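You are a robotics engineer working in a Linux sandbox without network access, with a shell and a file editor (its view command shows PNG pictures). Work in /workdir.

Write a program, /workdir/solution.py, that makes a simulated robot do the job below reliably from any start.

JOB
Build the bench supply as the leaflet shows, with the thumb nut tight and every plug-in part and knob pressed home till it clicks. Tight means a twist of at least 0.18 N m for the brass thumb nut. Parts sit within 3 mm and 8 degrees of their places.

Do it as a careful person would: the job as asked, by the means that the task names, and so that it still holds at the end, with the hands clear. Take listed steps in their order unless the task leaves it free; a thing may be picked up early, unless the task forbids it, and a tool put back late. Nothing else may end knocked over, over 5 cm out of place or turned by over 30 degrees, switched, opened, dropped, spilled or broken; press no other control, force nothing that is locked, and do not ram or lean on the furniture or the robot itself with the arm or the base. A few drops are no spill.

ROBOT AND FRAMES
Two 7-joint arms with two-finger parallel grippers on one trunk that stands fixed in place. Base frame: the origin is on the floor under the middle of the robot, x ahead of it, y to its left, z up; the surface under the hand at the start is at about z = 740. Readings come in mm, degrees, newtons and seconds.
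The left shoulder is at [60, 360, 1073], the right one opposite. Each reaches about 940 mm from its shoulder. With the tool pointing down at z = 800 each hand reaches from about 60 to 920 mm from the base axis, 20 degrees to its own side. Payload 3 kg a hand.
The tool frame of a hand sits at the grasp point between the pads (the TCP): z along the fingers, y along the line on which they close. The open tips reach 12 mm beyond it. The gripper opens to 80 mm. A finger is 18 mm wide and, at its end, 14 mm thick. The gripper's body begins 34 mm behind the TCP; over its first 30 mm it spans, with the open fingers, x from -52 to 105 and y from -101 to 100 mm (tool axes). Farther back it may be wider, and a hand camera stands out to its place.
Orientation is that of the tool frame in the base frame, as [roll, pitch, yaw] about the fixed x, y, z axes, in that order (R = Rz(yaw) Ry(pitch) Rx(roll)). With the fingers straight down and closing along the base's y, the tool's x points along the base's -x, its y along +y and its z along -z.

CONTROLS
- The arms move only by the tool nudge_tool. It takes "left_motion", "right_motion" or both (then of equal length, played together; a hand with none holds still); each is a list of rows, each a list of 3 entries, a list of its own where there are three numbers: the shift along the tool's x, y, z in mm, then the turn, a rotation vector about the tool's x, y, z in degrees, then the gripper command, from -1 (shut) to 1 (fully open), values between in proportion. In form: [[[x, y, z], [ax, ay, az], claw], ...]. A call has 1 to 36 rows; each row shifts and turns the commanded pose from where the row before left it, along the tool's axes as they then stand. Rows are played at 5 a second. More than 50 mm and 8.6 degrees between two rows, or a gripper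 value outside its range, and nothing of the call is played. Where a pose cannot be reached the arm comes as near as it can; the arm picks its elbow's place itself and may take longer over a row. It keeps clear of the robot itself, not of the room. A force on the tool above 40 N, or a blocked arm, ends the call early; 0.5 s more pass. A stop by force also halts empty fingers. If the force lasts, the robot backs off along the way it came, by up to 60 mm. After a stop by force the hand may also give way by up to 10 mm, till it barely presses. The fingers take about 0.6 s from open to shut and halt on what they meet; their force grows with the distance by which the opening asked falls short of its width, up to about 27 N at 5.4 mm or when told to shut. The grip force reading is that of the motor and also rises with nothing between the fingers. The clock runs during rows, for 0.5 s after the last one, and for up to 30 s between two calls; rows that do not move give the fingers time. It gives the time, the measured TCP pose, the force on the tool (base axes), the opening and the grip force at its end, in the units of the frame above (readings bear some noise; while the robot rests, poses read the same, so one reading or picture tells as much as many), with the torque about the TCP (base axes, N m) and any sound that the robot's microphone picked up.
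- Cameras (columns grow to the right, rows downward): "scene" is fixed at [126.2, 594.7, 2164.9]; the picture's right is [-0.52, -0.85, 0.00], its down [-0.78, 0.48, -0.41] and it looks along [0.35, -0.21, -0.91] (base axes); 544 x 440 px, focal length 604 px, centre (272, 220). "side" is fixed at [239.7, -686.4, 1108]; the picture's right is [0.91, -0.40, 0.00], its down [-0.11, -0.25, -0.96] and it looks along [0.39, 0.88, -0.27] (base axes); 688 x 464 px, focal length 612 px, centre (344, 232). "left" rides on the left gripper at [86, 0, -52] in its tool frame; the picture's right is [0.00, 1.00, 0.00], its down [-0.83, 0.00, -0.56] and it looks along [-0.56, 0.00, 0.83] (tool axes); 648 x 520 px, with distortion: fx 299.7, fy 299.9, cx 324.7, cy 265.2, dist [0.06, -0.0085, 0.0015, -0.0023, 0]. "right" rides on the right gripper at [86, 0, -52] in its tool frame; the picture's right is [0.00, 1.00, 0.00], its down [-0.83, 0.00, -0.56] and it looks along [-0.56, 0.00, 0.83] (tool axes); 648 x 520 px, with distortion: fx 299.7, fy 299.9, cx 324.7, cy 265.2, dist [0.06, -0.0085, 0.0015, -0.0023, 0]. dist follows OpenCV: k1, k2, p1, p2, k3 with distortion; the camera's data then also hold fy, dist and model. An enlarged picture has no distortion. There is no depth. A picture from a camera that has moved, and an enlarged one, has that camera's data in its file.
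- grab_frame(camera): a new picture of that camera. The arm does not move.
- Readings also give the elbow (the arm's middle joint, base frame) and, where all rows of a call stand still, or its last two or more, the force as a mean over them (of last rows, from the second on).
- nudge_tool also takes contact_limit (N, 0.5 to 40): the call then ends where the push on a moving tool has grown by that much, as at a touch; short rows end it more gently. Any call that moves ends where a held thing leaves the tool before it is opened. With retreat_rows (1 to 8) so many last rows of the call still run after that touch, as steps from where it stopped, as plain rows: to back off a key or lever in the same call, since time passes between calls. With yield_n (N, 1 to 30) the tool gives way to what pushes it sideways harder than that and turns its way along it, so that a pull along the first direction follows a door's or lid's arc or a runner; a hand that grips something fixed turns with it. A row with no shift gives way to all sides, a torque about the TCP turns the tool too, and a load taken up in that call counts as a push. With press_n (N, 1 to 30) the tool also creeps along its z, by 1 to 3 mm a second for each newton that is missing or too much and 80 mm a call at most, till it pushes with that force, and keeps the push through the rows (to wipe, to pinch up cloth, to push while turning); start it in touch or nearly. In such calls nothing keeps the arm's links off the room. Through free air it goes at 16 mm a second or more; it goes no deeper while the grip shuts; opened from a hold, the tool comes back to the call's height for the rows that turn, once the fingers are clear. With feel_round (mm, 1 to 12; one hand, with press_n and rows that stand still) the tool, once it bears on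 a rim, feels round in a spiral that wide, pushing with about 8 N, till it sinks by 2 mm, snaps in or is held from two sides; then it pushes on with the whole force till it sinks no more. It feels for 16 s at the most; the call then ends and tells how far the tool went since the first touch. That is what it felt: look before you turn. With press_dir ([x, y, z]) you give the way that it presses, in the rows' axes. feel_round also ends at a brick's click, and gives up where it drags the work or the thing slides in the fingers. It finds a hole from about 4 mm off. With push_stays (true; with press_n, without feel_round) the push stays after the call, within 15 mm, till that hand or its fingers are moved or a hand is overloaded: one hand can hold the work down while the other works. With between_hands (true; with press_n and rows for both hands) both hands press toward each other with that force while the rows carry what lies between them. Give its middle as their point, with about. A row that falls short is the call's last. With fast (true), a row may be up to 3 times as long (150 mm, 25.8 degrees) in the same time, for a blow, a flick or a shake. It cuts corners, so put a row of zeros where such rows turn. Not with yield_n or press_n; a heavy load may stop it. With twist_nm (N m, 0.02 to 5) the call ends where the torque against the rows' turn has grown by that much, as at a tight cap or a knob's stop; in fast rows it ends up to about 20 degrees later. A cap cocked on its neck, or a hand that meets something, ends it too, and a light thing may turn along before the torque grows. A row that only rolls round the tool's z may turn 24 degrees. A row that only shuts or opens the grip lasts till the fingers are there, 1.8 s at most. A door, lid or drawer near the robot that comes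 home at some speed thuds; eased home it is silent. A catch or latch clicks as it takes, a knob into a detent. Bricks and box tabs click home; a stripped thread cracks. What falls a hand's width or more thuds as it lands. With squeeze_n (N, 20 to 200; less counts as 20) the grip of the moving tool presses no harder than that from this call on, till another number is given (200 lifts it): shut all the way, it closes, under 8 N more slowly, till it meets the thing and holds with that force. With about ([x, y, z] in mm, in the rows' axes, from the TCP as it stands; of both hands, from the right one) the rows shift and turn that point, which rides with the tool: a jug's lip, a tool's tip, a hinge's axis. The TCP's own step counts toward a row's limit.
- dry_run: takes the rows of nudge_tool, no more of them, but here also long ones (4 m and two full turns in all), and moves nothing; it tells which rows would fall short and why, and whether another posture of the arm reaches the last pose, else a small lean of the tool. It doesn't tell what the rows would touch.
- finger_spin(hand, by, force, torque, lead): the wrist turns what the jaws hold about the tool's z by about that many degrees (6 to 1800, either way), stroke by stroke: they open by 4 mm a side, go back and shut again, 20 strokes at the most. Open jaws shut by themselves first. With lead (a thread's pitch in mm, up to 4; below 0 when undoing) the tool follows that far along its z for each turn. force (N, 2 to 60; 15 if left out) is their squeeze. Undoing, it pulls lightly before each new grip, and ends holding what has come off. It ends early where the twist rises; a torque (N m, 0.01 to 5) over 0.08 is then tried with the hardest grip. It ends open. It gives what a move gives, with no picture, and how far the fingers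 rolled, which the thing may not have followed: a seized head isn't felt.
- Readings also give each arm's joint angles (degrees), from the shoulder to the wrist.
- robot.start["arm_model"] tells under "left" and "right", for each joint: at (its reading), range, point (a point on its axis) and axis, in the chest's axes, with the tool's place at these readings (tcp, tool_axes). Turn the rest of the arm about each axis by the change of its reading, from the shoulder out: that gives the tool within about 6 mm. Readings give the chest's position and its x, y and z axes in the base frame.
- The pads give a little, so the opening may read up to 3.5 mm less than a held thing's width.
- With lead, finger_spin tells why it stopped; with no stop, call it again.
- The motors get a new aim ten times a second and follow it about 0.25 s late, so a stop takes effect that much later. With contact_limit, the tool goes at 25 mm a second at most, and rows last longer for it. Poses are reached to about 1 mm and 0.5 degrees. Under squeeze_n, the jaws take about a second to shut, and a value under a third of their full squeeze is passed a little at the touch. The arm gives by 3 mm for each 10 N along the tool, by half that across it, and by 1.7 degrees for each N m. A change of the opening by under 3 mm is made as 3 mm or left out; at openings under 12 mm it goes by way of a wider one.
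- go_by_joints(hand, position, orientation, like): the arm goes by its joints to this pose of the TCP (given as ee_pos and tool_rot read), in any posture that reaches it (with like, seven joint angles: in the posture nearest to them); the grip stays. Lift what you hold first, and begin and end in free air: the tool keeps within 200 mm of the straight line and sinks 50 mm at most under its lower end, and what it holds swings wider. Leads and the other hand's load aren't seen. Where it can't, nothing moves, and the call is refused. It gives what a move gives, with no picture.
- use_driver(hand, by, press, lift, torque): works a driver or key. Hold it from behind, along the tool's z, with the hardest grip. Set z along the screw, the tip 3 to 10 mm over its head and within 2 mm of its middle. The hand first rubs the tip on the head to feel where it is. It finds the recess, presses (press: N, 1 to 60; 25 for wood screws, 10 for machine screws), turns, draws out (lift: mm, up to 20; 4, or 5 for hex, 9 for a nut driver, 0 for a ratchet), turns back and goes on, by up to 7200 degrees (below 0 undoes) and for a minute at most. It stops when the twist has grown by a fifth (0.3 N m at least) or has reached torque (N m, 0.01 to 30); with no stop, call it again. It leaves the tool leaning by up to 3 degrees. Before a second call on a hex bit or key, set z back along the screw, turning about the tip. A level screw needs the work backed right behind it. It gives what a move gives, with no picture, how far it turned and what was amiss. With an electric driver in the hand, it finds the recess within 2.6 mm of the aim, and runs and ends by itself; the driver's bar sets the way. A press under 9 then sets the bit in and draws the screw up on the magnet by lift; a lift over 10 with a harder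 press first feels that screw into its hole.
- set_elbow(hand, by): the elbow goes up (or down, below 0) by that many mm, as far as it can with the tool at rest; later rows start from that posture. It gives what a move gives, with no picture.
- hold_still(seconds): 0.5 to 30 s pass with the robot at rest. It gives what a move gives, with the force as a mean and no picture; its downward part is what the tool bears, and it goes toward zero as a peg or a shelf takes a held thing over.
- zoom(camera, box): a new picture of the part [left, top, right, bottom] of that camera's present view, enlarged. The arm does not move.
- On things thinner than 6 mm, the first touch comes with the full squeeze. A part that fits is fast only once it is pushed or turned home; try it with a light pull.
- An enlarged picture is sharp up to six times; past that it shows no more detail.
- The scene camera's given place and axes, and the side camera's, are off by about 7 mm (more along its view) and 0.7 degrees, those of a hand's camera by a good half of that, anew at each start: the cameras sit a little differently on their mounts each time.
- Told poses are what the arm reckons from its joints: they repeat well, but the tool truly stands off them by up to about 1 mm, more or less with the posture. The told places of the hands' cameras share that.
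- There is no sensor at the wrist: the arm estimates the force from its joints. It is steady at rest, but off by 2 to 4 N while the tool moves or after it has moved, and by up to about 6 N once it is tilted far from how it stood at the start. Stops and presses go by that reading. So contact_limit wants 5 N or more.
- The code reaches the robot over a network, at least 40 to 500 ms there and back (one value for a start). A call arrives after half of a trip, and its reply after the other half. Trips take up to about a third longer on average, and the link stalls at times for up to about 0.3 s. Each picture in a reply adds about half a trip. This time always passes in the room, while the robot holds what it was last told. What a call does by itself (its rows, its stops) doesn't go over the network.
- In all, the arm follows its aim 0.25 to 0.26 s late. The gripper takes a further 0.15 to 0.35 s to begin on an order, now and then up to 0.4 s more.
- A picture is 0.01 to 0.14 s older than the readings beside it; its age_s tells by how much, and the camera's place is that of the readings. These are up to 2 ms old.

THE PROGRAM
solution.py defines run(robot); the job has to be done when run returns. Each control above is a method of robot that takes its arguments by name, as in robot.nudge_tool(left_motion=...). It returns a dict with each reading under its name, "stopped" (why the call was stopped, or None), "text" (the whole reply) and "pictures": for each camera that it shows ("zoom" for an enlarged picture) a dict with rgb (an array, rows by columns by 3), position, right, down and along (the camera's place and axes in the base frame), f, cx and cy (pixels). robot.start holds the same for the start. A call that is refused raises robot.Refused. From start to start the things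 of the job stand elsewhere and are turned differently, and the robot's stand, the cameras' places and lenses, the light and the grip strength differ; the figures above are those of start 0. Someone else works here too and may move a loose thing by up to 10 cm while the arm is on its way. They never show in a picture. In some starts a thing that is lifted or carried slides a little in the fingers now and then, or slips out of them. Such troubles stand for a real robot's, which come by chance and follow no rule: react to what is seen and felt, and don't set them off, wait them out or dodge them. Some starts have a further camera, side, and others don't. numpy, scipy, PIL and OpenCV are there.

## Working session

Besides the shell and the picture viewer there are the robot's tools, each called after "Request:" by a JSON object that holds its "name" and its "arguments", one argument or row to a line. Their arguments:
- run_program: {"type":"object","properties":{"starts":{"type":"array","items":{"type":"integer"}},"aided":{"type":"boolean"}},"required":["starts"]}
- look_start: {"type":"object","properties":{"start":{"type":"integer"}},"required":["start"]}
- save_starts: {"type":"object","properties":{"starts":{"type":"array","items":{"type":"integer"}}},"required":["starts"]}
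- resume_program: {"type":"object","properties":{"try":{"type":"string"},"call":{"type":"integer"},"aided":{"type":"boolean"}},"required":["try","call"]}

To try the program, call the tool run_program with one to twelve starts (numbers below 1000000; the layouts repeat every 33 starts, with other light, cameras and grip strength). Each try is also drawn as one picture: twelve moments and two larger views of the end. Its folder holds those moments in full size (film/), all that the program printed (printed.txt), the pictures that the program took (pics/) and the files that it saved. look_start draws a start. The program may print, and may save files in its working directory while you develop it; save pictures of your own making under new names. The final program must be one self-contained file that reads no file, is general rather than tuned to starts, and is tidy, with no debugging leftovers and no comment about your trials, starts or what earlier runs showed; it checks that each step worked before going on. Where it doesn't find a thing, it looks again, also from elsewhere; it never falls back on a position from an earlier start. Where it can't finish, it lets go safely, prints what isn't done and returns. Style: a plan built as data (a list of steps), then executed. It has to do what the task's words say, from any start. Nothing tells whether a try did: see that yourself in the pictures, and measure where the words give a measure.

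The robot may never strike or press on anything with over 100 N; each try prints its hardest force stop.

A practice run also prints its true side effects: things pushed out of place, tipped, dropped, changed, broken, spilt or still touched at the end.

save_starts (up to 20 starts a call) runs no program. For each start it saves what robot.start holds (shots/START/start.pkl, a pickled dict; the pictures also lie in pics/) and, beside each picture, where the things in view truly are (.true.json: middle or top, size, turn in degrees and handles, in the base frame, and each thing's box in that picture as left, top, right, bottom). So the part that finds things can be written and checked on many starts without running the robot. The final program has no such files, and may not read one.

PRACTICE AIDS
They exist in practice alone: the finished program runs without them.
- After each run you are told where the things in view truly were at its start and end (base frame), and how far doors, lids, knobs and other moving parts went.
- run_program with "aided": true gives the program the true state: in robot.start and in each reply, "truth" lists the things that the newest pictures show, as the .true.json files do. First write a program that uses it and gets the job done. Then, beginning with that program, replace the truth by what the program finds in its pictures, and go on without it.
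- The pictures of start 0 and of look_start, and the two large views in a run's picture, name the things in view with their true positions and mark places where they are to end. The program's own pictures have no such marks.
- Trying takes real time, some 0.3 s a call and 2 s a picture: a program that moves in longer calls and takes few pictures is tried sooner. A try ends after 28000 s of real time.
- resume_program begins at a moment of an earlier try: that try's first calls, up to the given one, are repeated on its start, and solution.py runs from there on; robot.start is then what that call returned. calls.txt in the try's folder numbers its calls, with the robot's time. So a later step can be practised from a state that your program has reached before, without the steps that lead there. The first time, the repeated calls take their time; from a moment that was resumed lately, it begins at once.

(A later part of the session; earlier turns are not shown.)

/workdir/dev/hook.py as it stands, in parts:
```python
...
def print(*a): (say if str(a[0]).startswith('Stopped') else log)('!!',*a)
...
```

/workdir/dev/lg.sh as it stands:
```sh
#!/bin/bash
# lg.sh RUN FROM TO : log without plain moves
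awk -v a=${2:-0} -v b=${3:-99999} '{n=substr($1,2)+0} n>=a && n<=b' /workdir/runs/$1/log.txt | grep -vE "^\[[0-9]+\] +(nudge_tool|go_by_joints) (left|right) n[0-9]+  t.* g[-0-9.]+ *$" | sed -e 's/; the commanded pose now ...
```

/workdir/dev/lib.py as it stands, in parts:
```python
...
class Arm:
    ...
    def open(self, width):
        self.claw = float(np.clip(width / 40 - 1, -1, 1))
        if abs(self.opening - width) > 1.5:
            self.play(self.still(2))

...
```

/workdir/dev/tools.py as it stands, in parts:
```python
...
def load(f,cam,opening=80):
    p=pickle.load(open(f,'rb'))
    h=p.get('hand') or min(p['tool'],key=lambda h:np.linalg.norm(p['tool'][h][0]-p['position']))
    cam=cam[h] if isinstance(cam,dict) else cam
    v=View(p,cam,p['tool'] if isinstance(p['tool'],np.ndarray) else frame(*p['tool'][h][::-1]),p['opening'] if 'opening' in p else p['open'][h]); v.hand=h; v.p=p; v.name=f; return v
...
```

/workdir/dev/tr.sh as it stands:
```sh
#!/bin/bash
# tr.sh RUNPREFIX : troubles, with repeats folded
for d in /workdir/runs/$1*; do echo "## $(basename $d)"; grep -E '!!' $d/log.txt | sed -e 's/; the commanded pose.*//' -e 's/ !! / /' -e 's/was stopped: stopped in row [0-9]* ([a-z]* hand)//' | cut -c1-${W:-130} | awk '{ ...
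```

```bash
cd /workdir/dev; W=190 ./lg.sh 016_start11 370 470
```

```text
[373] held capacitor 0.56/0.97 moved [ 0. 0. 0. -0. 0.1 0.1] err[-0.5 1.1 -0.6] tilt 0.1/0 0.1s
[373] board [616.5 344.6 768.7] yaw -90.0 0.93
[374] left n2 {'contact_limit': 10} t945 p[614.5 415.9 818.2] r[179.7 0.1 136.4] F[-0.7 1.2 -0.5] o21.8 g27.5 
[375] held capacitor 0.50/0.97 moved [-0.1 -0.1 0.1 -0. 0.1 -0.4] err[-0.6 0.2 -0.8] tilt 0.1/0 0.1s
[375] board [616.2 344.2 768.6] yaw -90.1 0.90
[382] left n4 {'contact_limit': 7} t956 p[614.6 416.9 803.8] r[179.7 0.1 135.9] F[-0.4 1.2 -1.1] o21.8 g26.9 stopped in row 4 (left hand): CONTACT 
[383] left n10 {'press_n': 22, 'press_dir': [0.0, -0.01, 1.0]} t958 p[614.6 416.6 798.3] r[179.6 0.2 136. ] F[-10.3 0. 23.6] o21.8 g27.1 heard: snap
[386] home capacitor True 0.93 [-0.5 0.1 0.5 0.2 -0.3 -0.2] err[ 0.4 -0.8 0.8] tilt 0.1/0
[386] == pick capacitor real 1070s
[386] plan pick NONE 1.9s
[389] part capacitor 0.58/0.98 at [743. 382.2 763.7] moved [ 1. 62.4] err[1. 0.2 0.7] tilt 89.8/90
[389] settled [743. 382.2 763.8] err[1. 0.2 0.8] tilt 89.9/90
[389] plan pick NONE 1.7s
[389] == drag capacitor real 1076s
[389] drag left [ 15. -26. 0.] lean0 0.6s
[393] left n5 {'contact_limit': 6} t979 p[744.4 381.5 786.8] r[-180. 0.1 179.9] F[0.5 1.8 0.1] o0.0 g21.0 stopped in row 5 (left hand): CONTACT 
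[394] left n8 {'press_n': 7, 'press_dir': [0.0, 0.0, 1.0]} t982 p[761.1 355.1 786.9] r[-180. 0.2 179.8] F[-0.8 0.7 7.4] o0.0 g21.0 
[395] == pick capacitor real 1087s
[395] plan pick NONE 21.3s
[397] part capacitor 0.58/0.92 at [756.6 357.4 763. ] moved [3.6 0.7] err[0.6 0.4 0. ] tilt 89.9/90
[397] settled [756.4 357.4 763.5] err[0.4 0.4 0.5] tilt 90.0/90
[397] plan pick NONE 22.2s
[397] == drag capacitor real 1138s
[397] drag left [-5.2 29.5 0. ] lean0 0.6s
[401] left n5 {'contact_limit': 6} t1028 p[757.5 356.5 787. ] r[-179.6 -0.2 -179.6] F[ 0.3 0.3 -1.2] o0.0 g20.7 stopped in row 5 (left hand): CONTACT 
[402] left n8 {'press_n': 7, 'press_dir': [-0.0, 0.01, 1.0]} t1030 p[755.2 384.2 787.1] r[-179.4 0.3 -179.6] F[ 4. -3.1 6.6] o0.0 g21.3 
[403] == pick capacitor real 1155s
[403] plan pick NONE 21.2s
[405] part capacitor 0.60/0.98 at [749.8 375.4 763.4] moved [10.6 23.2] err[0.8 0.4 0.4] tilt 89.8/90
[405] settled [749.7 375.5 763.7] err[0.7 0.5 0.7] tilt 90.0/90
[405] plan pick NONE 9.5s
[405] == drag capacitor real 1192s
[405] drag left [ 5.2 -29.5 0. ] lean0 0.6s
[409] left n5 {'contact_limit': 6} t1065 p[751.3 374.9 787.2] r[-179.9 0.1 -179.7] F[ 0. 1.6 -0.5] o0.0 g21.3 stopped in row 5 (left hand): CONTACT 
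[410] left n8 {'press_n': 7, 'press_dir': [0.0, 0.0, 1.0]} t1068 p[756.8 347.6 787. ] r[ 179.9 0.2 -179.6] F[-3.6 5.6 8.3] o0.0 g21.3 
[411] == pick capacitor real 1208s
[411] plan pick NONE 17.2s
[413] part capacitor 0.57/0.94 at [758.1 353.4 763.8] moved [ 5.9 74.7] err[1.1 0.4 0.8] tilt 89.5/90
[413] settled [758. 353.4 763.8] err[1. 0.4 0.8] tilt 89.9/90
[413] plan pick NONE 18.8s
[413] == drag capacitor real 1251s
[413] drag left [-5.2 29.5 0. ] lean0 0.6s
[417] left n5 {'contact_limit': 6} t1112 p[760.3 353.3 787.3] r[179.9 -0.1 179.9] F[ 0.7 1.8 -1. ] o0.0 g20.9 stopped in row 5 (left hand): CONTACT 
[418] left n8 {'press_n': 7, 'press_dir': [-0.0, -0.0, 1.0]} t1114 p[757. 379.9 787.3] r[-179.9 0.3 179.8] F[ 4.5 -2.7 6.4] o0.0 g21.3 
[419] == pick capacitor real 1269s
[419] plan pick NONE 26.2s
[421] part capacitor 0.55/0.98 at [752.2 376.8 763.9] moved [ 4.1 42.6] err[1.2 0.8 0.9] tilt 89.8/90
[421] settled [752.2 376.8 763.8] err[1.2 0.8 0.8] tilt 89.9/90
[421] plan pick NONE 16.2s
[421] == drag capacitor real 1318s
[421] drag left [ 5.2 -29.5 0. ] lean0 0.6s
[425] left n5 {'contact_limit': 6} t1155 p[754. 375.9 787.1] r[-180. 0.4 179.9] F[1.9 0.6 2.7] o0.0 g21.2 
[426] left n8 {'press_n': 7, 'press_dir': [0.01, 0.0, 1.0]} t1158 p[757.6 359.1 787.3] r[ 179.8 0.4 -180. ] F[ 0.8 1.1 -1.2] o0.7 g0.0 stopped in row 7 (left hand): the force on the tool pas
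[427] left n2 t1159 p[757.7 359. 831.8] r[ 179.8 0.4 -180. ] F[ 0.4 1.6 -1.2] o0.0 g0.1 
[427] == pick capacitor real 1335s
[427] plan pick NONE 16.5s
[428] go_by_joints left n0 t1177 p[762.3 357.8 850.3] r[179.9 -9.4 179.9] F[ 0.5 1.2 -1.1] q[ 0 47 0 77 0 63 0] o0.0 g0.0 
[429] part capacitor 0.55/0.95 at [755.7 360.1 763.9] moved [0.3 0.9] err[0.7 0.1 0.9] tilt 89.8/90
[429] settled [755.7 360.1 763.8] err[0.7 0.1 0.8] tilt 90.0/90
[429] plan pick NONE 17.6s
[429] == drag capacitor real 1378s
[429] drag left [-5.2 29.5 0. ] lean0 0.6s
[430] left n3 t1195 p[762.2 357.9 850.1] r[179.9 -9.4 179.9] F[ 0.5 1.2 -1.2] o0.0 g0.1 
[431] go_by_joints left n0 t1197 p[757. 358.8 832.6] r[179.9 0.2 180. ] F[ 0.5 0.9 -1.1] q[ 0 42 0 91 0 45 0] o0.0 g0.2 
[432] left n2 t1198 p[756.3 358.8 802.2] r[ 179.8 -0.2 -180. ] F[ 0.2 0.9 -1.9] o0.0 g0.0 
[433] left n5 {'contact_limit': 6} t1200 p[757. 359.8 786.9] r[-179.7 -0.3 180. ] F[ 1.1 -0.2 -0.8] o0.0 g0.0 stopped in row 5 (left hand): CONTACT 
[434] left n8 {'press_n': 7, 'press_dir': [-0.01, 0.01, 1.0]} t1203 p[753. 388.8 786.8] r[-179.6 0. -180. ] F[ 1.6 -0.4 5.1] o0.0 g0.3 
[435] left n2 t1204 p[751.9 389.2 828.2] r[-179.6 0.1 -179.9] F[ 0.7 1. -1.5] o0.0 g0.1 
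[435] == pick capacitor real 1396s
[435] plan pick NONE 16.8s
[436] go_by_joints left n0 t1219 p[755.6 383.2 850.4] r[179.9 -9.4 152.4] F[-0.5 1.5 -0.5] q[ 0 45 0 81 -4 60 -25] o0.0 g0.1 
[437] part capacitor 0.61/0.98 at [752.2 378.5 764.2] moved [ 10.6 102.9] err[0.2 0.5 1.2] tilt 89.8/90
[437] settled [752.3 378.4 763.8] err[0.3 0.4 0.8] tilt 89.9/90
[437] plan pick NONE 19.5s
[437] == drag capacitor real 1440s
[437] drag left [ 5.2 -29.5 0. ] lean0 0.6s
[438] left n3 t1237 p[755.8 383.3 850.1] r[-179.9 -9.5 152.4] F[-0.1 1.5 -0.5] o0.0 g0.1 
[439] go_by_joints left n0 t1238 p[753.8 377.2 832.7] r[-179.8 0.1 -179.9] F[ 0.1 1. -0.7] q[-1 42 0 92 0 45 -1] o0.0 g0.1 
[440] left n2 t1240 p[753.3 377.3 801.8] r[ 179.8 -0.2 -180. ] F[ 0.1 0.8 -0.7] o0.0 g0.1 
[441] left n5 {'contact_limit': 6} t1242 p[754. 377.4 786.8] r[ 179.8 0.3 -180. ] F[-0.4 1.6 -0.9] o0.0 g0.1 stopped in row 5 (left hand): CONTACT 
[442] left n8 {'press_n': 7, 'press_dir': [0.01, -0.0, 1.0]} t1244 p[760.4 350.7 787. ] r[ 179.7 0.4 -179.9] F[-4.1 7.4 8.5] o0.0 g0.3 
[443] left n2 t1246 p[759.6 347.4 827.4] r[179.8 0.3 180. ] F[ 0. 1.5 -0.7] o0.0 g0.0 
[443] == pick capacitor real 1458s
[443] plan pick NONE 23.8s
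[444] go_by_joints left n0 t1266 p[765. 348.8 849.6] r[-179.9 -9.4 179.4] F[ 0.5 1.1 -0.2] q[ 0 48 0 77 0 64 0] o0.0 g0.1 
[445] part capacitor 0.55/0.94 at [761.6 356.4 763.7] moved [ 5.6 49.9] err[0.6 0.4 0.7] tilt 89.7/90
[445] settled [761.6 356.5 763.7] err[0.6 0.5 0.7] tilt 89.9/90
[445] plan pick NONE 21.8s
[445] == drag capacitor real 1512s
[445] drag left [-5.2 29.5 0. ] lean0 0.6s
[446] left n3 t1287 p[765.1 348.9 849.9] r[-179.9 -9.3 179.4] F[ 0.3 1.4 -0.1] o0.0 g0.1 
[447] go_by_joints left n0 t1288 p[762.6 355.1 832.4] r[-179.9 0.1 -180. ] F[0.9 1. 0.1] q[ 0 43 0 89 0 46 0] o0.0 g0.0 
[448] left n2 t1290 p[762.9 354.8 801.9] r[180. 0. 179.9] F[ 0.3 1.9 -1.6] o0.0 g0.0 
[449] left n5 {'contact_limit': 6} t1292 p[763.3 355.8 787.3] r[180. 0. 179.9] F[ 0.2 0.9 -1.1] o0.0 g0.1 stopped in row 5 (left hand): CONTACT 
[450] left n8 {'press_n': 7, 'press_dir': [0.0, -0.0, 1.0]} t1294 p[759.5 383.8 786.9] r[-179.6 0.4 179.9] F[ 2.1 -3.6 6.7] o0.7 g1.5 
[451] left n2 t1296 p[757.2 385.7 826.6] r[-180. 0.2 -180. ] F[-0.2 0.8 -1.7] o0.0 g0.0 
[451] == pick capacitor real 1531s
[451] plan pick NONE 20.7s
[452] go_by_joints left n0 t1313 p[763.6 382. 848.7] r[ 180. -9.5 -178.2] F[-0.7 1. -1.9] q[-1 48 0 77 0 64 0] o0.0 g0.1 
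[453] part capacitor 0.57/0.95 at [756.7 370.9 763.4] moved [13.6 30. ] err[ 0.7 -0.1 0.4] tilt 89.8/90
[453] settled [756.5 370.9 763.7] err[ 0.5 -0.1 0.7] tilt 90.0/90
[453] plan pick NONE 18.2s
[453] == drag capacitor real 1578s
[453] drag left [-5.2 29.5 0. ] lean0 0.6s
[454] left n3 t1333 p[763.8 381.9 849.2] r[ 180. -9.4 -178.2] F[-0.5 1.1 -1.8] o0.0 g0.1 
[455] go_by_joints left n0 t1334 p[757.2 369.5 831.8] r[-180. 0. -179.9] F[ 1.6 0.4 -0.8] q[ 0 43 0 91 0 45 0] o0.0 g0.0 
[456] left n2 t1336 p[757.9 369.5 802.7] r[-179.9 0. -179.9] F[ 0.5 0.1 -1.7] o0.0 g0.1 
[457] left n5 {'contact_limit': 6} t1338 p[758.8 370.8 787.2] r[-179.9 0. -179.9] F[ 0. 0.4 -0.7] o0.0 g0.1 stopped in row 5 (left hand): CONTACT 
[458] left n8 {'press_n': 7, 'press_dir': [0.0, 0.0, 1.0]} t1340 p[757. 397.9 787. ] r[-179.8 0.4 -179.9] F[ 4. -2.9 6.5] o0.3 g1.4 
[459] left n2 t1342 p[754.3 400.2 826.4] r[-179.8 0.1 -179.9] F[ 0.8 2. -1.6] o0.0 g0.0 
[459] == pick capacitor real 1596s
[459] plan pick NONE 15.6s
[460] go_by_joints left n0 t1357 p[759.2 392.9 850.1] r[-180. -9.5 153.3] F[-0.4 1.4 -0.7] q[ -1 46 0 80 -4 61 -26] o0.0 g0.1 
[461] part capacitor 0.58/0.99 at [754.7 395.1 764. ] moved [ 2.9 27.5] err[0.7 0.1 1. ] tilt 89.8/90
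[461] settled [754.7 395.1 763.8] err[0.7 0.1 0.8] tilt 89.9/90
[461] plan pick NONE 21.8s
[461] == drag capacitor real 1640s
[461] drag left [ -5.2 -29.5 0. ] lean0 1.2s
[462] left n3 t1374 p[759.3 393. 850. ] r[-180. -9.5 153.3] F[-0.4 1.5 -0.9] o0.0 g0.0 
[463] go_by_joints left n0 t1376 p[755.6 393.9 832.6] r[-179.9 -0.2 -179.9] F[ 0.4 0.6 -1.5] q[-2 43 0 91 0 46 -2] o0.0 g0.0 
[464] left n2 t1378 p[756.3 393.7 802. ] r[ 179.7 0.3 -180. ] F[ 0.5 1.5 -1.1] o0.0 g0.0 
[465] left n5 {'contact_limit': 6} t1380 p[756.2 394. 787. ] r[-179.8 0.1 179.9] F[ 0.3 1.1 -1.3] o0.0 g0.1 stopped in row 5 (left hand): CONTACT 
[466] left n8 {'press_n': 7, 'press_dir': [0.0, 0.0, 1.0]} t1382 p[751.1 366.5 787. ] r[ 179.9 0.3 -179.9] F[-6.3 5. 9.2] o0.7 g2.1 
[467] left n2 t1383 p[751.4 364.4 827.5] r[-179.7 0.2 -179.9] F[ 0.6 1.1 -0.3] o0.0 g0.1 
[467] == pick capacitor real 1656s
[467] plan pick NONE 11.5s
[468] go_by_joints left n0 t1394 p[753.7 362.7 849.3] r[180. -9.3 150.7] F[ 0.5 0.5 -1.5] q[ 1 45 0 82 -4 60 -26] o0.0 g0.2 
[469] part capacitor 0.60/0.97 at [755.6 377.2 762.7] moved [11.3 87.6] err[ 0.6 0.2 -0.3] tilt 89.8/90
[469] settled [755.3 377.3 763.4] err[0.3 0.3 0.4] tilt 90.0/90
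[469] plan pick NONE 17.4s
[469] == drag capacitor real 1690s
[469] drag left [ 5.2 -29.5 0. ] lean0 0.6s
[470] left n3 t1412 p[753.9 362.6 850.3] r[180. -9.3 150.6] F[ 0.6 0.6 -1.5] o0.0 g0.0 
```

```bash
cd /workdir; ls runs/016_start11/o039[5-9]* runs/016_start11/film | head -20; ls runs/016_start11 | grep -v '^o0' ; cat dev/mont.py; ls runs/016_start9/o07[5-9]* runs/016_start2/o08[6-9]*
```

```text
runs/016_start11/o0397_part_capacitor0.jpg

runs/016_start11/film:
00_0s.png
01_45s.png
02_81s.png
03_144s.png
04_202s.png
05_470s.png
06_651s.png
07_898s.png
08_1240s.png
09_1458s.png
10_1723s.png
11_1989s.png
calls.txt
dev.pkl
film
film.png
final0.jpg
final70.jpg
log.txt
pics
printed.txt
solution.py
import sys, pickle, glob, numpy as np, cv2
def load(f):
    if f.endswith('.pkl'): return pickle.load(open(f,'rb'))['rgb']
    return cv2.imread(f)[:,:,::-1]
def mont(fs, cols, out='/workdir/pics/a.png', w=648, rot=True, gain=None, label=True):
    ims=[]
    for f in fs:
        a=load(f) if isinstance(f,str) else f
        if rot: a=a[::-1,::-1]
        a=cv2.resize(np.ascontiguousarray(a),(w,int(w*520/648)),interpolation=cv2.INTER_AREA)
        if gain: a=(255*(a/255.)**gain).astype(np.uint8)
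        if label and isinstance(f,str): cv2.putText(a,f.split('/')[-1][:-4],(3,14),0,0.5,(255,255,0),1)
        ims.append(a)
    while len(ims)%cols: ims.append(np.zeros_like(ims[0]))
    cv2.imwrite(out,np.vstack([np.hstack(ims[i:i+cols]) for i in range(0,len(ims),cols)])[:,:,::-1])
if __name__=='__main__':
    mont(sys.argv[4:], int(sys.argv[1]), w=int(sys.argv[2]), gain=float(sys.argv[3]))
runs/016_start2/o0860_part_terminal0.jpg
runs/016_start2/o0866_held_terminal0.jpg
runs/016_start2/o0876_find0.jpg
runs/016_start2/o0876_find1.jpg
runs/016_start2/o0878_part_terminal0.jpg
runs/016_start2/o0882_find0.jpg
runs/016_start2/o0882_find1.jpg
runs/016_start2/o0889_part_terminal0.jpg
runs/016_start2/o0892_part_terminal0.jpg
runs/016_start2/o0898_held_terminal0.jpg
runs/016_start9/o0750_part_relay0.jpg
runs/016_start9/o0761_part_relay0.jpg
runs/016_start9/o0764_find0.jpg
runs/016_start9/o0764_find1.jpg
runs/016_start9/o0768_part_relay0.jpg
runs/016_start9/o0771_find0.jpg
runs/016_start9/o0771_find1.jpg
runs/016_start9/o0775_part_relay0.jpg
runs/016_start9/o0778_find0.jpg
runs/016_start9/o0778_find1.jpg
runs/016_start9/o0782_part_relay0.jpg
runs/016_start9/o0785_find0.jpg
runs/016_start9/o0785_find1.jpg
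runs/016_start9/o0789_part_relay0.jpg
runs/016_start9/o0792_find0.jpg
runs/016_start9/o0792_find1.jpg
runs/016_start9/o0796_part_relay0.jpg
runs/016_start9/o0799_find0.jpg
runs/016_start9/o0799_find1.jpg
```

```bash
cd /workdir; rm -f pics/a.png; python3 - <<'E'
import cv2,numpy as np,glob
def L(f,h=420):
    a=cv2.imread(f); return cv2.resize(a,(int(a.shape[1]*h/a.shape[0]),h))
r=[[L('runs/016_start11/o0397_part_capacitor0.jpg')[::-1,::-1],L('runs/016_start11/film/08_1240s.png')],[L('runs/016_start9/o0764_find0.jpg')[::-1,::-1],L('runs/016_start2/o0882_find0.jpg')[::-1,::-1]]]
rows=[np.hstack(x) for x in r]; w=max(x.shape[1] for x in rows)
cv2.imwrite('pics/a.png',np.vstack([np.pad(x,((0,0),(0,w-x.shape[1]),(0,0))) for x in rows]))
E
```

```text
(no output)
```

View /workdir/pics/a.png

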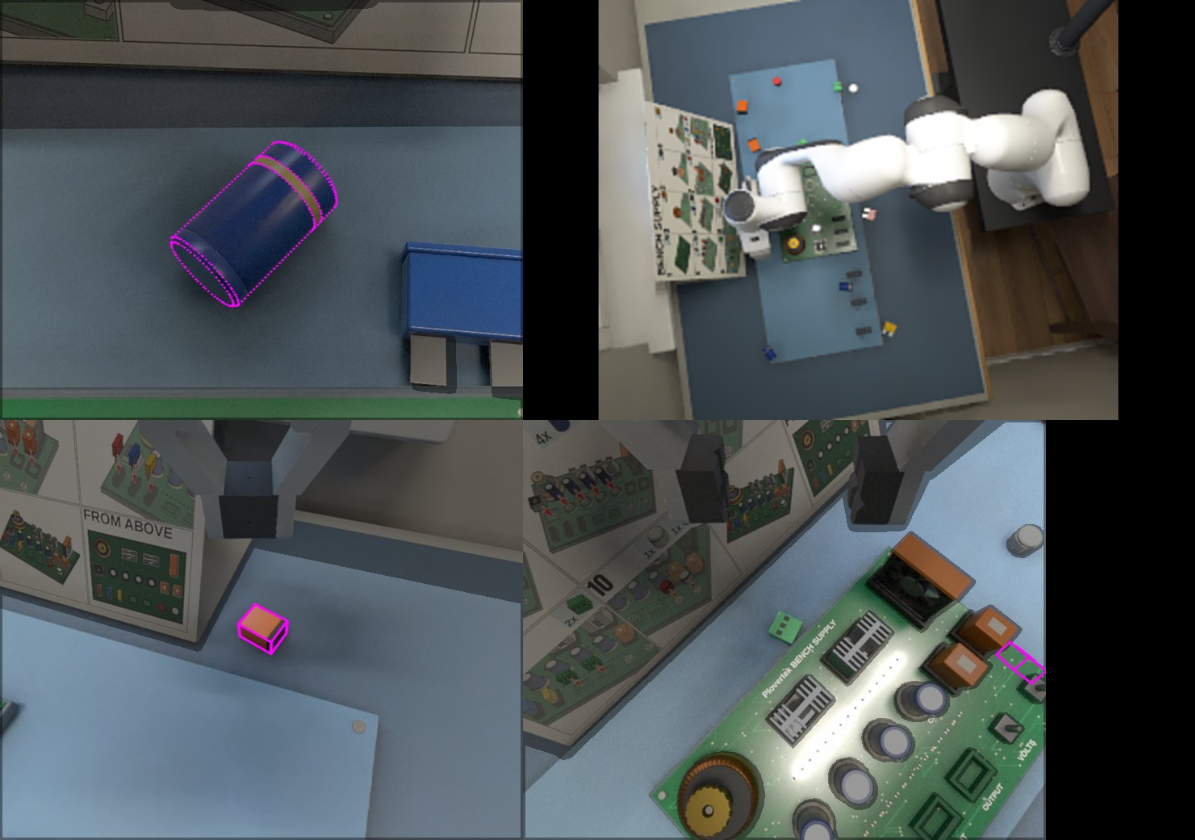

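```bash
cd /workdir; for i in 0 1 2 3 4 5 6 7 8 9 10 11; do echo -n "$i: "; grep -hE "^\[[0-9]+\] (calibrate|find_mat|find_leaflet)" runs/014_start$i/log.txt | sed -n '1p;4,5p' | awk '{$1="";$NF=""; printf "%s |", $0}' | sed 's/find_//g'; echo; done; ls shots; cat dev/plan2.py; cat dev/tools.py | head -40
```

```text
0:  calibrate [615.8 244.4 770.7] yaw -90.1 0.80  | mat [640.4 244.2 754.7] yaw -0.1 0.63  | leaflet [879.7 233.3 875. ] yaw -1.8 0.65  |
1:  calibrate [665.7 244.5 768.1] yaw -90.0 0.83  | mat [690.6 244.2 752.1] yaw 0.1 0.88  | leaflet [921.5 202.4 875.6] yaw -1.1 0.79  |
2:  calibrate [615.9 244.5 770.3] yaw -90.0 0.80  | mat [640.7 244.5 754.2] yaw 0.0 0.70  | leaflet [869.4 211.9 876.3] yaw 0.5 0.61  |
3:  calibrate [616.6 293.6 768.1] yaw -90.2 0.85  | mat [640.6 293.9 752.1] yaw -0.0 0.83  | leaflet [883.9 319.6 873. ] yaw 0.9 0.73  |
4:  calibrate [616. 194.6 768.1] yaw -89.9 0.85  | mat [640.9 194.2 752.1] yaw 0.1 0.91  | leaflet [882.4 182.2 875.1] yaw -1.2 0.83  |
5:  calibrate [607.6 299.2 767.6] yaw -179.3 0.88  | mat [640.4 244. 751.6] yaw 0.1 0.81  | leaflet [878.7 216.4 875.4] yaw 0.1 0.73  |
6:  calibrate [616. 194.1 767.9] yaw -90.0 0.80  | mat [641. 194.2 751.9] yaw 0.0 0.82  | leaflet [880.7 192.2 873.2] yaw 2.5 0.81  |
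7:  calibrate [616. 243.9 768.3] yaw -90.0 0.84  | mat [640.9 243.9 752.2] yaw -0.0 0.83  | leaflet [872.6 228.2 873.9] yaw 0.3 0.68  |
8:  calibrate [615.4 244.3 767.9] yaw -90.0 0.86  | mat [640.2 244.1 751.8] yaw 0.1 0.89  | leaflet [896.8 176.7 872.1] yaw 0.9 0.85  |
9:  calibrate [665. 194.8 766.9] yaw -89.8 0.82  | mat [690.1 193.7 750.9] yaw 0.2 0.80  | leaflet [939.3 161.3 875.1] yaw -1.4 0.71  |
10:  calibrate [616.7 294. 768.4] yaw -90.2 0.86  | mat [641.2 293.8 752.4] yaw -0.1 0.89  | leaflet [890.9 226.5 872.7] yaw 0.8 0.76  |
11:  calibrate [616. 344.6 768.5] yaw -90.1 0.87  | mat [640.6 344.2 752.5] yaw 0.0 0.64  | leaflet [885.7 291.1 873.9] yaw -2.5 0.75  |
0
1
10
11
2
3
4
5
6
7
8
9
from replay import *
import sys
r=Run('012_start0'); st=r.states[56]; rnd=np.random.default_rng(0)
def noisy(arm,part,grasp):
    arm.load=part; arm.hold=nudged(rnd.normal(size=6)*[.5,.2,.5,.5,1.2,.5])@inverse(grasp.pose); return grasp_held(arm)
def gs(g): return f'{g.entry} w{g.width:.0f} p{g.pose[:3,3].round(1)} lean{angle(g.pose[:3,2],-Z):.0f} c{g.cost:.1f}'
sel=[int(a) for a in sys.argv[1:] if a[0]!='-'] or range(20)
for i in sel:
    step=PLAN[i]; j=r.job(st); b=j.bench; k=step.kind
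    for p,s in zip(b.parts,PLAN): p.pose=None
    for p,s in zip(b.parts[:i],PLAN): p.pose,p.seated=s.seat(b.board),True
    part=b.parts[i]; g=b.ground()
    for ri,rest in enumerate(RESTS):
        if not k.rests_on(rest) or (k.round and ri==2) or (ri==3 and '-u' not in sys.argv): continue
        t=time.time(); P=j.planner(step,part); pose=g.drop(k,np.array([shift(400,60,0)@turn(Z,30)@rest]))[0]; c=P.pick(pose,g)
        if not c: print(i,k.name,ri,'NONE'); continue
        out=f'{i} {k.name} r{ri} {c.arm.side} {gs(c.grasp)} C{c.cost:.1f}'
        if c.arm is j.right and P.offer(c.grasp):
            o=P.offer(c.grasp); room=room_between(c.grasp.pose,c.grasp.boxes,o.grasp.pose[None],o.grasp.boxes)[0]; f=P.fit(o.grasp)
            out+=f' -> room{room:.1f} {gs(o.grasp)} fit {f and round(float(P.round_seat.room(f.tool,o.grasp.boxes)),1)}'
            ok=[P.offer(noisy(j.right,part,c.grasp)) for _ in range(8)]; ok2=[bool(P.fit(noisy(j.left,part,o.grasp))) for o in ok if o]; out+=f' ok {len(ok2)}/8 {sum(ok2)}'
        elif c.arm is j.left and P.fit(c.grasp):
            f=P.fit(c.grasp); out+=f' fit {f and round(float(P.round_seat.room(f.tool,c.grasp.boxes)),1)} ok {sum(bool(P.fit(noisy(j.left,part,c.grasp))) for _ in range(16))}/16'
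        print(out,f'{time.time()-t:.0f}s',flush=True)
import sys; sys.path.insert(0,'/workdir/dev')
from lib import *
import pickle, glob, time, json
from mont import mont
np.set_printoptions(precision=2,suppress=True,linewidth=170)
def start_of(n): return pickle.load(open(f'/workdir/shots/{n}/start.pkl','rb'))
def toolpose(r,h): return frame(Rotation.from_euler('xyz',r[h+'_tool_rot'],degrees=True).as_matrix(),r[h+'_ee_pos'])
def told_pose(p): return frame(Rotation.from_matrix(np.transpose([p['right'],p['down'],p['along']])).as_matrix(),p['position'])
def new_camera(h='left',n=0):
    r=start_of(n); return Camera(inverse(toolpose(r,h))@told_pose(r['pictures'][h]))
def load(f,cam,opening=80):
    p=pickle.load(open(f,'rb'))
    h=p.get('hand') or min(p['tool'],key=lambda h:np.linalg.norm(p['tool'][h][0]-p['position']))
    cam=cam[h] if isinstance(cam,dict) else cam
    v=View(p,cam,p['tool'] if isinstance(p['tool'],np.ndarray) else frame(*p['tool'][h][::-1]),p['opening'] if 'opening' in p else p['open'][h]); v.hand=h; v.p=p; v.name=f; return v
def overlay(v,items,s=1,g=0.7,dim=True,crop=None):
    im=(255*(v.rgb/255.)**g).astype(np.uint8)
    if dim: im[v.free==0]=(im[v.free==0]*0.6).astype(np.uint8)
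    im=cv2.resize(im,None,fx=s,fy=s,interpolation=cv2.INTER_CUBIC)
    for it in items:
        shape,pose=it[:2]; col=it[2] if len(it)>2 else (255,0,255)
        sh,_=shape.edges_from((inverse(pose)@v.pose)[:3,3])
        P=carry(pose,shape.edge[sh]); P=P[carry(inverse(v.pose),P)[:,2]>10]
        for u in v.project(P):
            if abs(u).max()<5000: cv2.circle(im,tuple(np.int32((u+.5)*s*16-8)),16,col,-1,cv2.LINE_AA,4)
    if crop is not None:
        c,r=crop; u=v.project(c)*s; d=r*v.lens[0,0]/carry(inverse(v.pose),c)[2]*s
        M=np.array([[260/d,0,324-u[0]*260/d],[0,260/d,260-u[1]*260/d]]); im=cv2.warpAffine(im,M,(648,520))
    return im
def tpose(t):
    return shift(t['centre'])@turn(Z,t['yaw'])

def fit_params(make,par,free,cases,reaches=(1.2,0.8,0.5,0.4),doubt=(3,3,3,5,5,5),step=1.0):
    """cases: list of [views, pose]; fits shape parameters and the poses"""
    from scipy.spatial import cKDTree
    for reach in reaches:
        S=Shape(make(par),step,6); Sd=[Shape(make({**par,k:par[k]+0.05}),step,30) for k in free]
        trees=[cKDTree(np.c_[s.edge,abs(s.along)*3,(s.left+s.right)*2]) for s in Sd]; t0=cKDTree(S.edge)
        R=[];J=[]
        for ci,c in enumerate(cases):
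```

Request:
{"name": "save_starts", "arguments": {
  "starts": [12,13,14,15,16,17,18,19,20,21,22]
}}

```text
shots/12: start.pkl, pics/000_scene.true.json, pics/000_right.true.json, pics/000_left.true.json, pics/000_side.true.json
shots/13: start.pkl, pics/000_scene.true.json, pics/000_right.true.json, pics/000_left.true.json, pics/000_side.true.json
shots/14: start.pkl, pics/000_scene.true.json, pics/000_right.true.json, pics/000_left.true.json, pics/000_side.true.json
shots/15: start.pkl, pics/000_scene.true.json, pics/000_right.true.json, pics/000_left.true.json, pics/000_side.true.json
shots/16: start.pkl, pics/000_scene.true.json, pics/000_right.true.json, pics/000_left.true.json, pics/000_side.true.json
shots/17: start.pkl, pics/000_scene.true.json, pics/000_right.true.json, pics/000_left.true.json, pics/000_side.true.json
shots/18: start.pkl, pics/000_scene.true.json, pics/000_right.true.json, pics/000_left.true.json, pics/000_side.true.json
shots/19: start.pkl, pics/000_scene.true.json, pics/000_right.true.json, pics/000_left.true.json, pics/000_side.true.json
shots/20: start.pkl, pics/000_scene.true.json, pics/000_right.true.json, pics/000_left.true.json, pics/000_side.true.json
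shots/21: start.pkl, pics/000_scene.true.json, pics/000_right.true.json, pics/000_left.true.json, pics/000_side.true.json
shots/22: start.pkl, pics/000_scene.true.json, pics/000_right.true.json, pics/000_left.true.json, pics/000_side.true.json
```

```bash
cd /workdir; rm -f pics/a.png; python3 - <<'E'
import cv2,numpy as np,json
ims=[]
for n in range(12,23):
    a=cv2.imread(f'shots/{n}/pics/000_scene.png'); a=cv2.resize(a[20:400,0:400],(380,361)); cv2.putText(a,str(n),(4,18),0,.7,(0,255,255),2); ims.append(a)
ims.append(ims[0]*0)
cv2.imwrite('pics/a.png',np.vstack([np.hstack(ims[i:i+4]) for i in (0,4,8)]))
t=json.load(open('shots/12/pics/000_scene.true.json')); print(str(t)[:900])
E
```

```text
{'time_s': 0.0, 'things': [{'name': 'supply chassis', 'centre': [616.0, 194.0, 786.0], 'size': [292.0, 202.0, 68.0], 'yaw': -90.0, 'tilt': 0, 'foot_top_z': [752.0, 820.0], 'box': [187, 167, 333, 292]}, {'name': 'ring transformer', 'centre': [673.0, 602.0, 764.0], 'size': [56.0, 56.0, 28.0], 'yaw': 82.0, 'tilt': 23, 'foot_top_z': [739.0, 789.0], 'box': [413, 171, 437, 195]}, {'name': 'clamp disc', 'centre': [721.0, 510.0, 758.0], 'size': [46.0, 46.0, 12.0], 'yaw': -150.0, 'tilt': 0, 'foot_top_z': [752.0, 764.0], 'box': [389, 207, 408, 226]}, {'name': 'brass thumb nut', 'centre': [811.0, 580.0, 747.0], 'size': [28.0, 28.0, 15.0], 'yaw': 90.0, 'tilt': 0, 'foot_top_z': [740.0, 755.0], 'box': [435, 233, 448, 245]}, {'name': 'finned regulator', 'centre': [785.0, -51.0, 763.0], 'size': [40.0, 22.0, 40.0], 'yaw': -10.0, 'tilt': 90, 'foot_top_z': [752.0, 774.0], 'box': [179, 326, 201, 348]}, {'na
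```

View /workdir/pics/a.png

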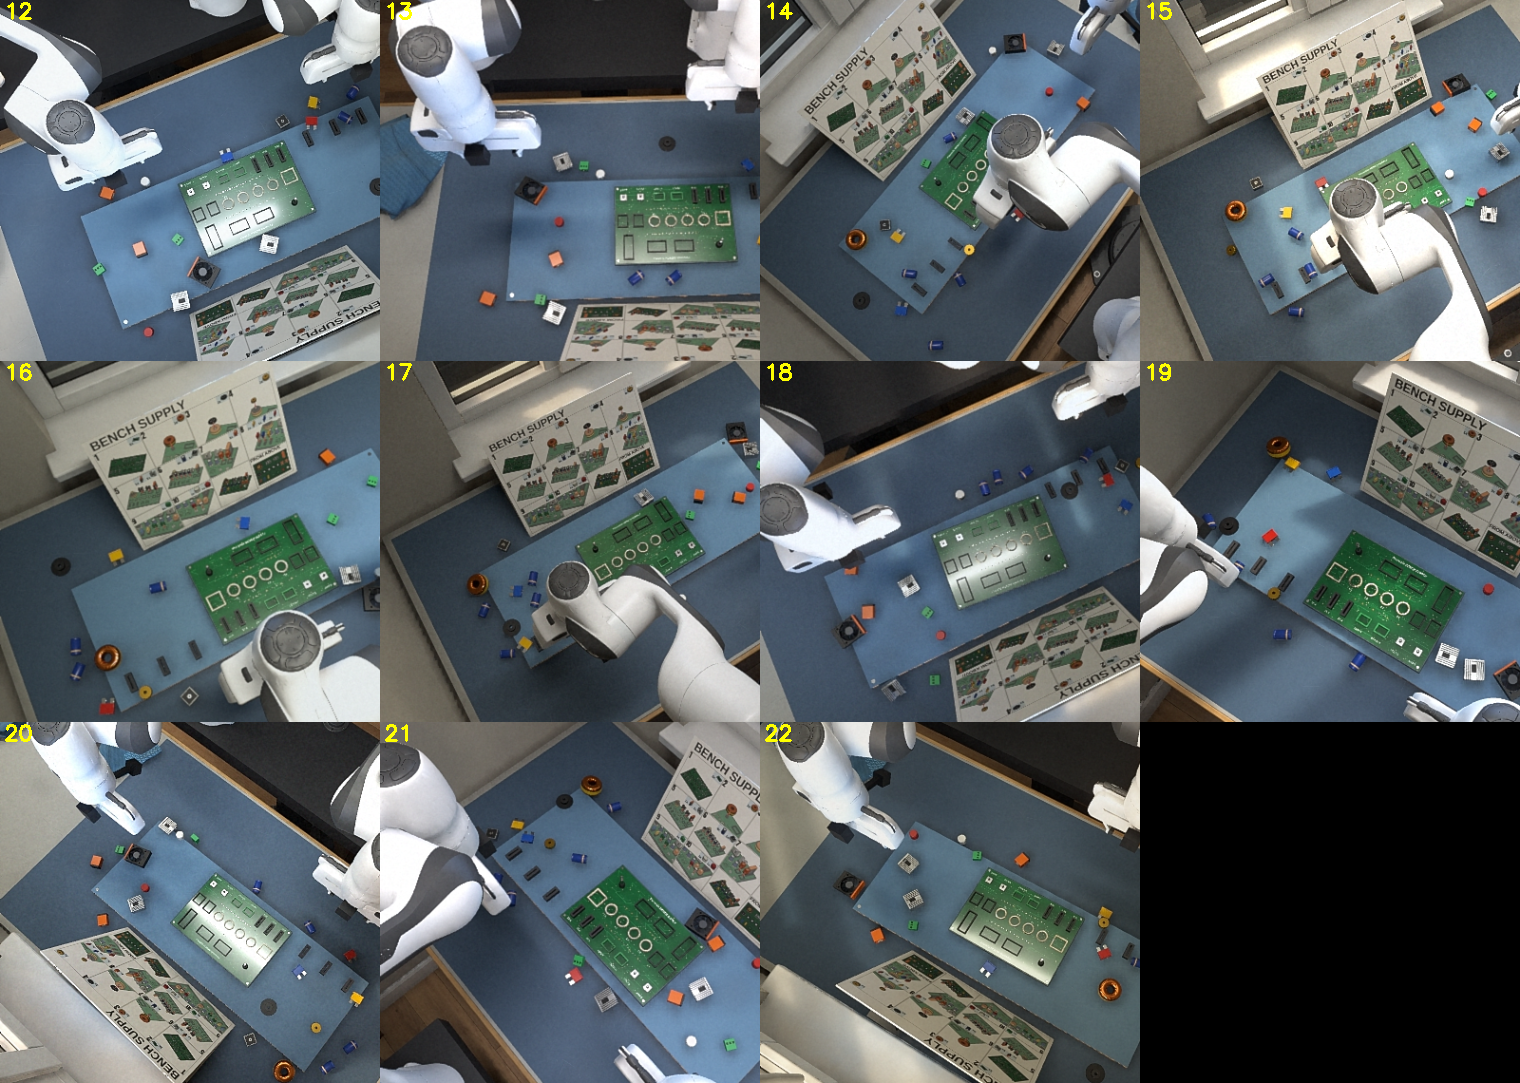

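```bash
cd /workdir/dev; W=200 ./lg.sh 016_start2 850 960 | grep -vE "go_by_joints| (left|right) n" 
```

```text
[853] home yellow fuse True 0.92 [ 0.1 -0.3 0.1 1.3 -0.8 -0.9] 
[853] == pick terminal real 1918s
[853] plan pick right side w22 lean1 c4.7 at [516.5 51.6 770.8] g[ -0. 11.3 -11.7] 2.9s
[857] part terminal 0.57/0.99 at [509.9 59.5 759.9] moved [1.5 2. ] 
[857] settled [509.8 59.6 759.7] 
[857] plan pick right side w22 lean0 c5.2 at [517.9 51.2 772. ] g[ -0. 12.3 -11.7] 1.1s
[860] part terminal 0.61/1.00 at [509.8 59.6 759.8] moved [0.1 1.4] 
[860] part terminal 0.66/0.99 at [509.7 59.6 759.7] moved [0.2 0.8] 
[860] settled [509.8 59.6 759.7] 
[860] plan pick right side w22 lean0 c4.9 at [517.8 51.2 772. ] g[ -0. 12.3 -11.7] 0.8s
[866] held terminal 0.43/1.00 moved [ 0.1 0.3 0.1 -0.1 1. 0.1] 0.1s
[866] == hand_over terminal real 1938s
[867] !! terminal: the right hand was stopped: stopped (right hand): the held thing left the tool; the commanded pose is now the measured one
[867] == recover terminal real 1940s
[876] find 1/1 1s: terminal 0.80 [512. 53. 762.] t100
[876] == pick terminal real 1949s
[876] plan pick NONE 0.8s
[878] part terminal 0.36/0.90 at [731.6 222.4 760.3] moved [2.3 1.6] 
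[878] settled [731.9 222.4 759.8] 
[878] plan pick NONE 0.9s
[878] == drag terminal real 1953s
[878] drag None 6.7s
[882] find 1/1 2s: terminal 0.52 [576. 119. 785.] t138
[882] !! terminal: there is no way to take it
[882] == recover terminal real 1968s
[884] == pick terminal real 1970s
[884] plan pick right side w22 lean5 c4.5 at [516.9 40.8 769.6] g[ -0. 5.1 -14.5] 14.8s
[889] part terminal 0.58/0.97 at [511.4 53.4 760.8] moved [1.2 8.6] 
[889] settled [510.8 53.7 759.7] 
[889] plan pick right side w22 lean0 c5.2 at [515.8 43.1 772. ] g[ -0. 12.3 -11.7] 1.0s
[892] part terminal 0.56/1.00 at [510.5 54. 759.6] moved [0.5 1.5] 
[892] part terminal 0.61/0.99 at [510.7 53.8 759.7] moved [0.3 0.6] 
[892] settled [510.7 53.7 759.8] 
[892] plan pick right side w22 lean0 c4.9 at [515.7 43.1 772. ] g[ -0. 12.3 -11.7] 0.7s
[898] held terminal 0.32/0.98 moved [-0.7 0.1 0.4 -0.2 -0.7 -0.3] 0.1s
[898] == hand_over terminal real 2003s
[901] held terminal 0.24/1.00 moved [ 0.7 0. -0.5 -0.1 1.9 -0.1] 0.1s
[905] held terminal 0.39/0.92 moved [-0. 0.4 -0.2 -0.4 0. 0.2] 0.1s
[914] held terminal 0.42/0.90 moved [ 0.3 0.2 -0.5 0. 0.3 0.3] 0.1s
[914] == fit terminal real 2025s
[917] held terminal 0.34/1.00 moved [ 0.2 -0. -0.2 0. -0.3 -0. ] 0.1s
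[917] board [615.9 244.8 768.2] yaw -89.7 0.79
[919] held terminal 0.39/0.97 moved [ 0.7 -0. -0.3 0.1 1.4 -0. ] 0.1s
[919] board [616.3 244.4 768. ] yaw -89.7 0.89
[925] home terminal True 0.97 [ 0. -0.5 1.2 -0.9 0.1 0.1] 
[925] == pick terminal real 2051s
[925] plan pick left other w19 lean20 c11.3 at [572.3 122.6 793. ] g[-1.2 -1.7 -9.3] 1.7s
[927] part terminal 0.30/0.47 at [564.9 119.4 787.4] moved [ 11. 156.5] 
[931] find 1/1 1s: terminal 0.72 [732. 222. 765.] t86
[931] !! terminal: the terminal is not where it was seen
[931] == recover terminal real 2061s
[933] == pick terminal real 2062s
[933] plan pick NONE 1.4s
[935] part terminal 0.48/0.45 at [731.6 222.1 764.8] moved [ 0.5 88.7] 
[939] find 1/1 1s: terminal 0.90 [733. 222. 760.] t82
[939] !! terminal: the terminal is not where it was seen
[939] == recover terminal real 2071s
[941] == pick terminal real 2073s
[941] plan pick NONE 1.2s
[943] part terminal 0.35/0.92 at [731.6 222.1 760.1] moved [1.1 6.7] 
[943] settled [731.6 222.1 760.1] 
[943] plan pick NONE 0.7s
[943] == drag terminal real 2077s
[943] drag None 6.3s
[947] find 1/1 1s: terminal 0.92 [732. 223. 760.] t86
[947] !! terminal: there is no way to take it
[947] == recover terminal real 2091s
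[949] == pick terminal real 2093s
[949] plan pick left side w22 lean11 c10.9 at [737.7 224.1 771.6] g[-0. 11. 6.5] 0.6s
[951] part terminal 0.40/0.89 at [732.1 222.2 758.8] moved [1.3 4.3] 
[951] settled [732.1 222.2 758.8] 
[951] plan pick NONE 0.5s
[951] == drag terminal real 2096s
[951] drag None 6.2s
[955] find 1/1 2s: terminal 0.47 [704. 290. 779.] t103
[955] !! terminal: there is no way to take it
[955] == recover terminal real 2110s
[957] == pick terminal real 2112s
[957] plan pick left other w26 lean18 c11.6 at [705.2 291. 787.9] g[-8.4 -2.5 -1.3] 9.3s
[959] part terminal 0.38/0.65 at [702. 289.5 782.4] moved [4.1 7.3] 
[959] settled [702. 289.5 782.4] 
[959] plan pick left other w16 lean9 c12.0 at [698.9 296.2 796.6] g[-15.8 -1.3 2.1] 10.3s
```

```bash
cd /workdir/dev; ./tr.sh 017; W=200 ./lg.sh 017_start5 259 368 | grep -vE "go_by_joints| (left|right) n.*CONTACT" | cut -c1-170 | head -60
```

```text
## 017_start2
[89] regulator: the right hand was stopped: stopped (right hand): the held thing left the tool
[307] capacitor: the capacitor is not where it was seen
[533] red fuse: the fingers met something
## 017_start5
[295] capacitor: the capacitor is not where it was seen
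[521]..[705] x24 red fuse: there is no way to take it
[707] Stopped, as too many tries. Not done: red fuse, blue fuse, yellow fuse, terminal, terminal, red knob, white knob
[261] home rectifier True 0.97 [ 0.4 -0.1 0.4 -0.1 -1.3 0.7] err[-0.6 -0.6 -0. ] tilt 0.1/0
[261] == pick capacitor real 413s
[261] plan pick left other w36 lean1 c9.7 at [442.5 347.1 757.6] g[ 0. 6.6 -0. ] 1.4s
[263] part capacitor 0.62/0.96 at [442.7 347. 751.1] moved [0.2 1.1] err[-0.3 -0. 0.1] tilt 90.0/90
[263] settled [442.7 347.1 750.9] err[-0.3 0.1 -0.1] tilt 90.0/90
[263] plan pick left other w36 lean0 c9.7 at [442.7 347.1 757.5] g[ 0. 6.6 -0. ] 0.5s
[266] part capacitor 0.56/0.98 at [442.8 347. 751.2] moved [0.3 0.7] err[-0.2 0. 0.2] tilt 89.8/90
[266] part capacitor 0.62/0.96 at [442.7 347. 751.2] moved [0.1 1.2] err[-0.3 0. 0.2] tilt 90.0/90
[266] settled [442.7 347. 751.1] err[-0.3 0. 0.1] tilt 90.0/90
[266] plan pick left other w36 lean0 c9.4 at [442.7 347. 757.7] g[ 0. 6.6 -0. ] 0.3s
[271] left n6 {'contact_limit': 8} t380 p[442.5 347.3 757.6] r[ 180. 0.4 -178.1] F[ 0.4 -0.3 2.5] o41.8 g0.1 
[274] held capacitor 0.45/0.95 moved [-0.4 0.4 0. 0.1 0.3 0.3] err[-0.3 -0.6 -0.4] tilt 89.9/90 0.1s
[274] == put_down capacitor real 428s
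[274] put_down left other w36 lean0 c2.8 at [370.5 99.7 758.2] g[ 3.2 5.8 -0. ] 7.4s
[278] left n8 {'contact_limit': 6} t399 p[371.1 99. 757.8] r[179.9 0. -29.5] F[0.5 0.1 1.7] o35.2 g40.3 
[280] == pick capacitor real 451s
[280] plan pick right side w22 lean0 c2.2 at [364.1 88. 755.5] g[ -0. 4.3 -13.1] 4.6s
[285] part capacitor 0.62/0.95 at [368.8 100.2 751.4] moved [2. 9.3] err[-0.2 0.2 0.4] tilt 89.8/90
[285] settled [368.7 100.3 751. ] err[-0.3 0.3 0. ] tilt 89.9/90
[285] plan pick right side w22 lean0 c2.3 at [362.3 88.9 755.3] g[ -0. 4.3 -13.1] 0.1s
[288] part capacitor -0.19/0.00 at [369.3 96.9 759. ] moved [ 8.7 169.6] err[89.3 40.9 8. ] tilt 51.3/90
[295] find 1/1 0s: capacitor 0.86 [279. 57. 751.] t91
[295] !! capacitor: the capacitor is not where it was seen
[295] == recover capacitor real 473s
[297] == pick capacitor real 475s
[297] plan pick left side w22 lean1 c9.0 at [605.6 419.1 768. ] g[ -0. 4.3 -13.1] 0.7s
[299] part capacitor 0.57/0.92 at [605.4 432. 763.1] moved [ 0.5 17.1] err[-0.6 -0. 0.1] tilt 90.0/90
[299] settled [605.4 432. 763.1] err[-0.6 -0. 0.1] tilt 90.0/90
[299] plan pick left side w22 lean0 c9.1 at [605.8 418.9 767.4] g[ -0. 4.3 -13.1] 0.6s
[302] part capacitor 0.69/0.97 at [605.4 432.4 763. ] moved [ 0.4 79.5] err[-0.6 0.4 -0. ] tilt 90.0/90
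[302] part capacitor 0.66/0.94 at [605.5 431.9 763.4] moved [ 0.6 10. ] err[-0.5 -0.1 0.4] tilt 90.2/90
[302] settled [605.5 431.9 763.4] err[-0.5 -0.1 0.4] tilt 90.1/90
[302] plan pick left side w22 lean0 c8.7 at [605.8 418.9 767.7] g[ -0. 4.3 -13.1] 0.7s
[305] left n6 {'contact_limit': 8} t446 p[605.6 418.5 768.4] r[-179.9 -0.2 -88.2] F[-0.7 -0.6 2.2] o28.2 g0.0 
[308] held capacitor 0.46/0.98 moved [-0.1 -0.4 0.1 0. 0. -0.1] err[-0.3 0.6 0.2] tilt 90.1/90 0.1s
[308] == put_down capacitor real 489s
[308] put_down left side w22 lean0 c2.3 at [371.8 -50.3 756.5] g[ -4.9 -0.1 -13.2] 8.4s
[312] left n8 {'contact_limit': 6} t464 p[372. -50.8 756.4] r[ 179.8 -0.1 -179.9] F[1.7 0.4 4.9] o20.7 g39.7 
[314] == pick capacitor real 509s
[314] plan pick right side w22 lean0 c1.9 at [372.1 -50.5 755.8] g[ -0. 4.3 -13.1] 1.2s
[319] part capacitor 0.63/0.94 at [385.5 -48.9 751.1] moved [1.7 1.5] err[0.5 0.1 0.1] tilt 89.8/90
[319] settled [385.5 -48.8 750.9] err[ 0.5 0.2 -0.1] tilt 89.9/90
[319] plan pick right side w22 lean0 c2.3 at [372.4 -48.9 755.2] g[ -0. 4.3 -13.1] 0.3s
[321] part capacitor 0.65/0.98 at [385.7 -48.6 751.4] moved [ 0.5 47.9] err[0.7 0.4 0.4] tilt 89.9/90
[321] part capacitor 0.67/0.92 at [385.5 -48.7 751.4] moved [0.2 5.4] err[0.5 0.3 0.4] tilt 89.9/90
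[321] settled [385.5 -48.7 751.3] err[0.5 0.3 0.3] tilt 90.0/90
[321] plan pick right side w22 lean0 c1.9 at [372.4 -48.8 755.6] g[ -0. 4.3 -13.1] 0.0s
[325] right n6 {'contact_limit': 8} t485 p[372.1 -48.5 755.7] r[ 180. 0.1 -179.2] F[ 0.3 -1.7 0.8] o28.2 g0.0 
[328] held capacitor 0.35/0.98 moved [ 0. 0.2 -0.2 -0. -0.1 0.1] err[ 0.4 0.1 -0.4] tilt 89.9/90 0.1s
[328] == hand_over capacitor real 524s
[331] held capacitor 0.38/0.98 moved [ 0. 0.1 -0. 0. 0.1 0.1] err[ 0.1 -0.1 -0.1] tilt 45.3/45 0.1s
[334] held capacitor 0.54/1.00 moved [ 0.4 -0.1 -0.4 0. -0.1 0. ] err[ 0.2 0.1 -0.1] tilt 45.4/45 0.1s
[336] left n6 {'contact_limit': 8} t502 p[399.3 49.2 828.9] r[173.8 45.2 85.6] F[0.5 0.2 1.9] o28.6 g0.0 
[342] held capacitor 0.57/0.99 moved [-0. -0.1 0. -0.1 0.1 0.1] err[ 0.1 -0.1 0. ] tilt 45.3/45 0.1s
[342] == fit capacitor real 544s
[346] held capacitor 0.62/0.99 moved [ 0. -0. -0. 0. -0.2 0. ] err[-0.4 -0.5 0.2] tilt 0.6/1 0.1s
[346] board [607.6 299.1 768. ] yaw -179.2 0.89
[347] left n2 {'contact_limit': 10} t520 p[679.1 302.2 817.7] r[ 179.7 -0.1 -176.2] F[0.4 0.4 2.2] o20.9 g39.9 
[348] held capacitor 0.53/0.99 moved [-0.2 -0. 0.2 0.1 0.2 -0. ] err[-0.1 0.2 0.2] tilt 0.4/0 0.1s
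[348] board [607.7 299.3 768.4] yaw -179.3 0.93
```

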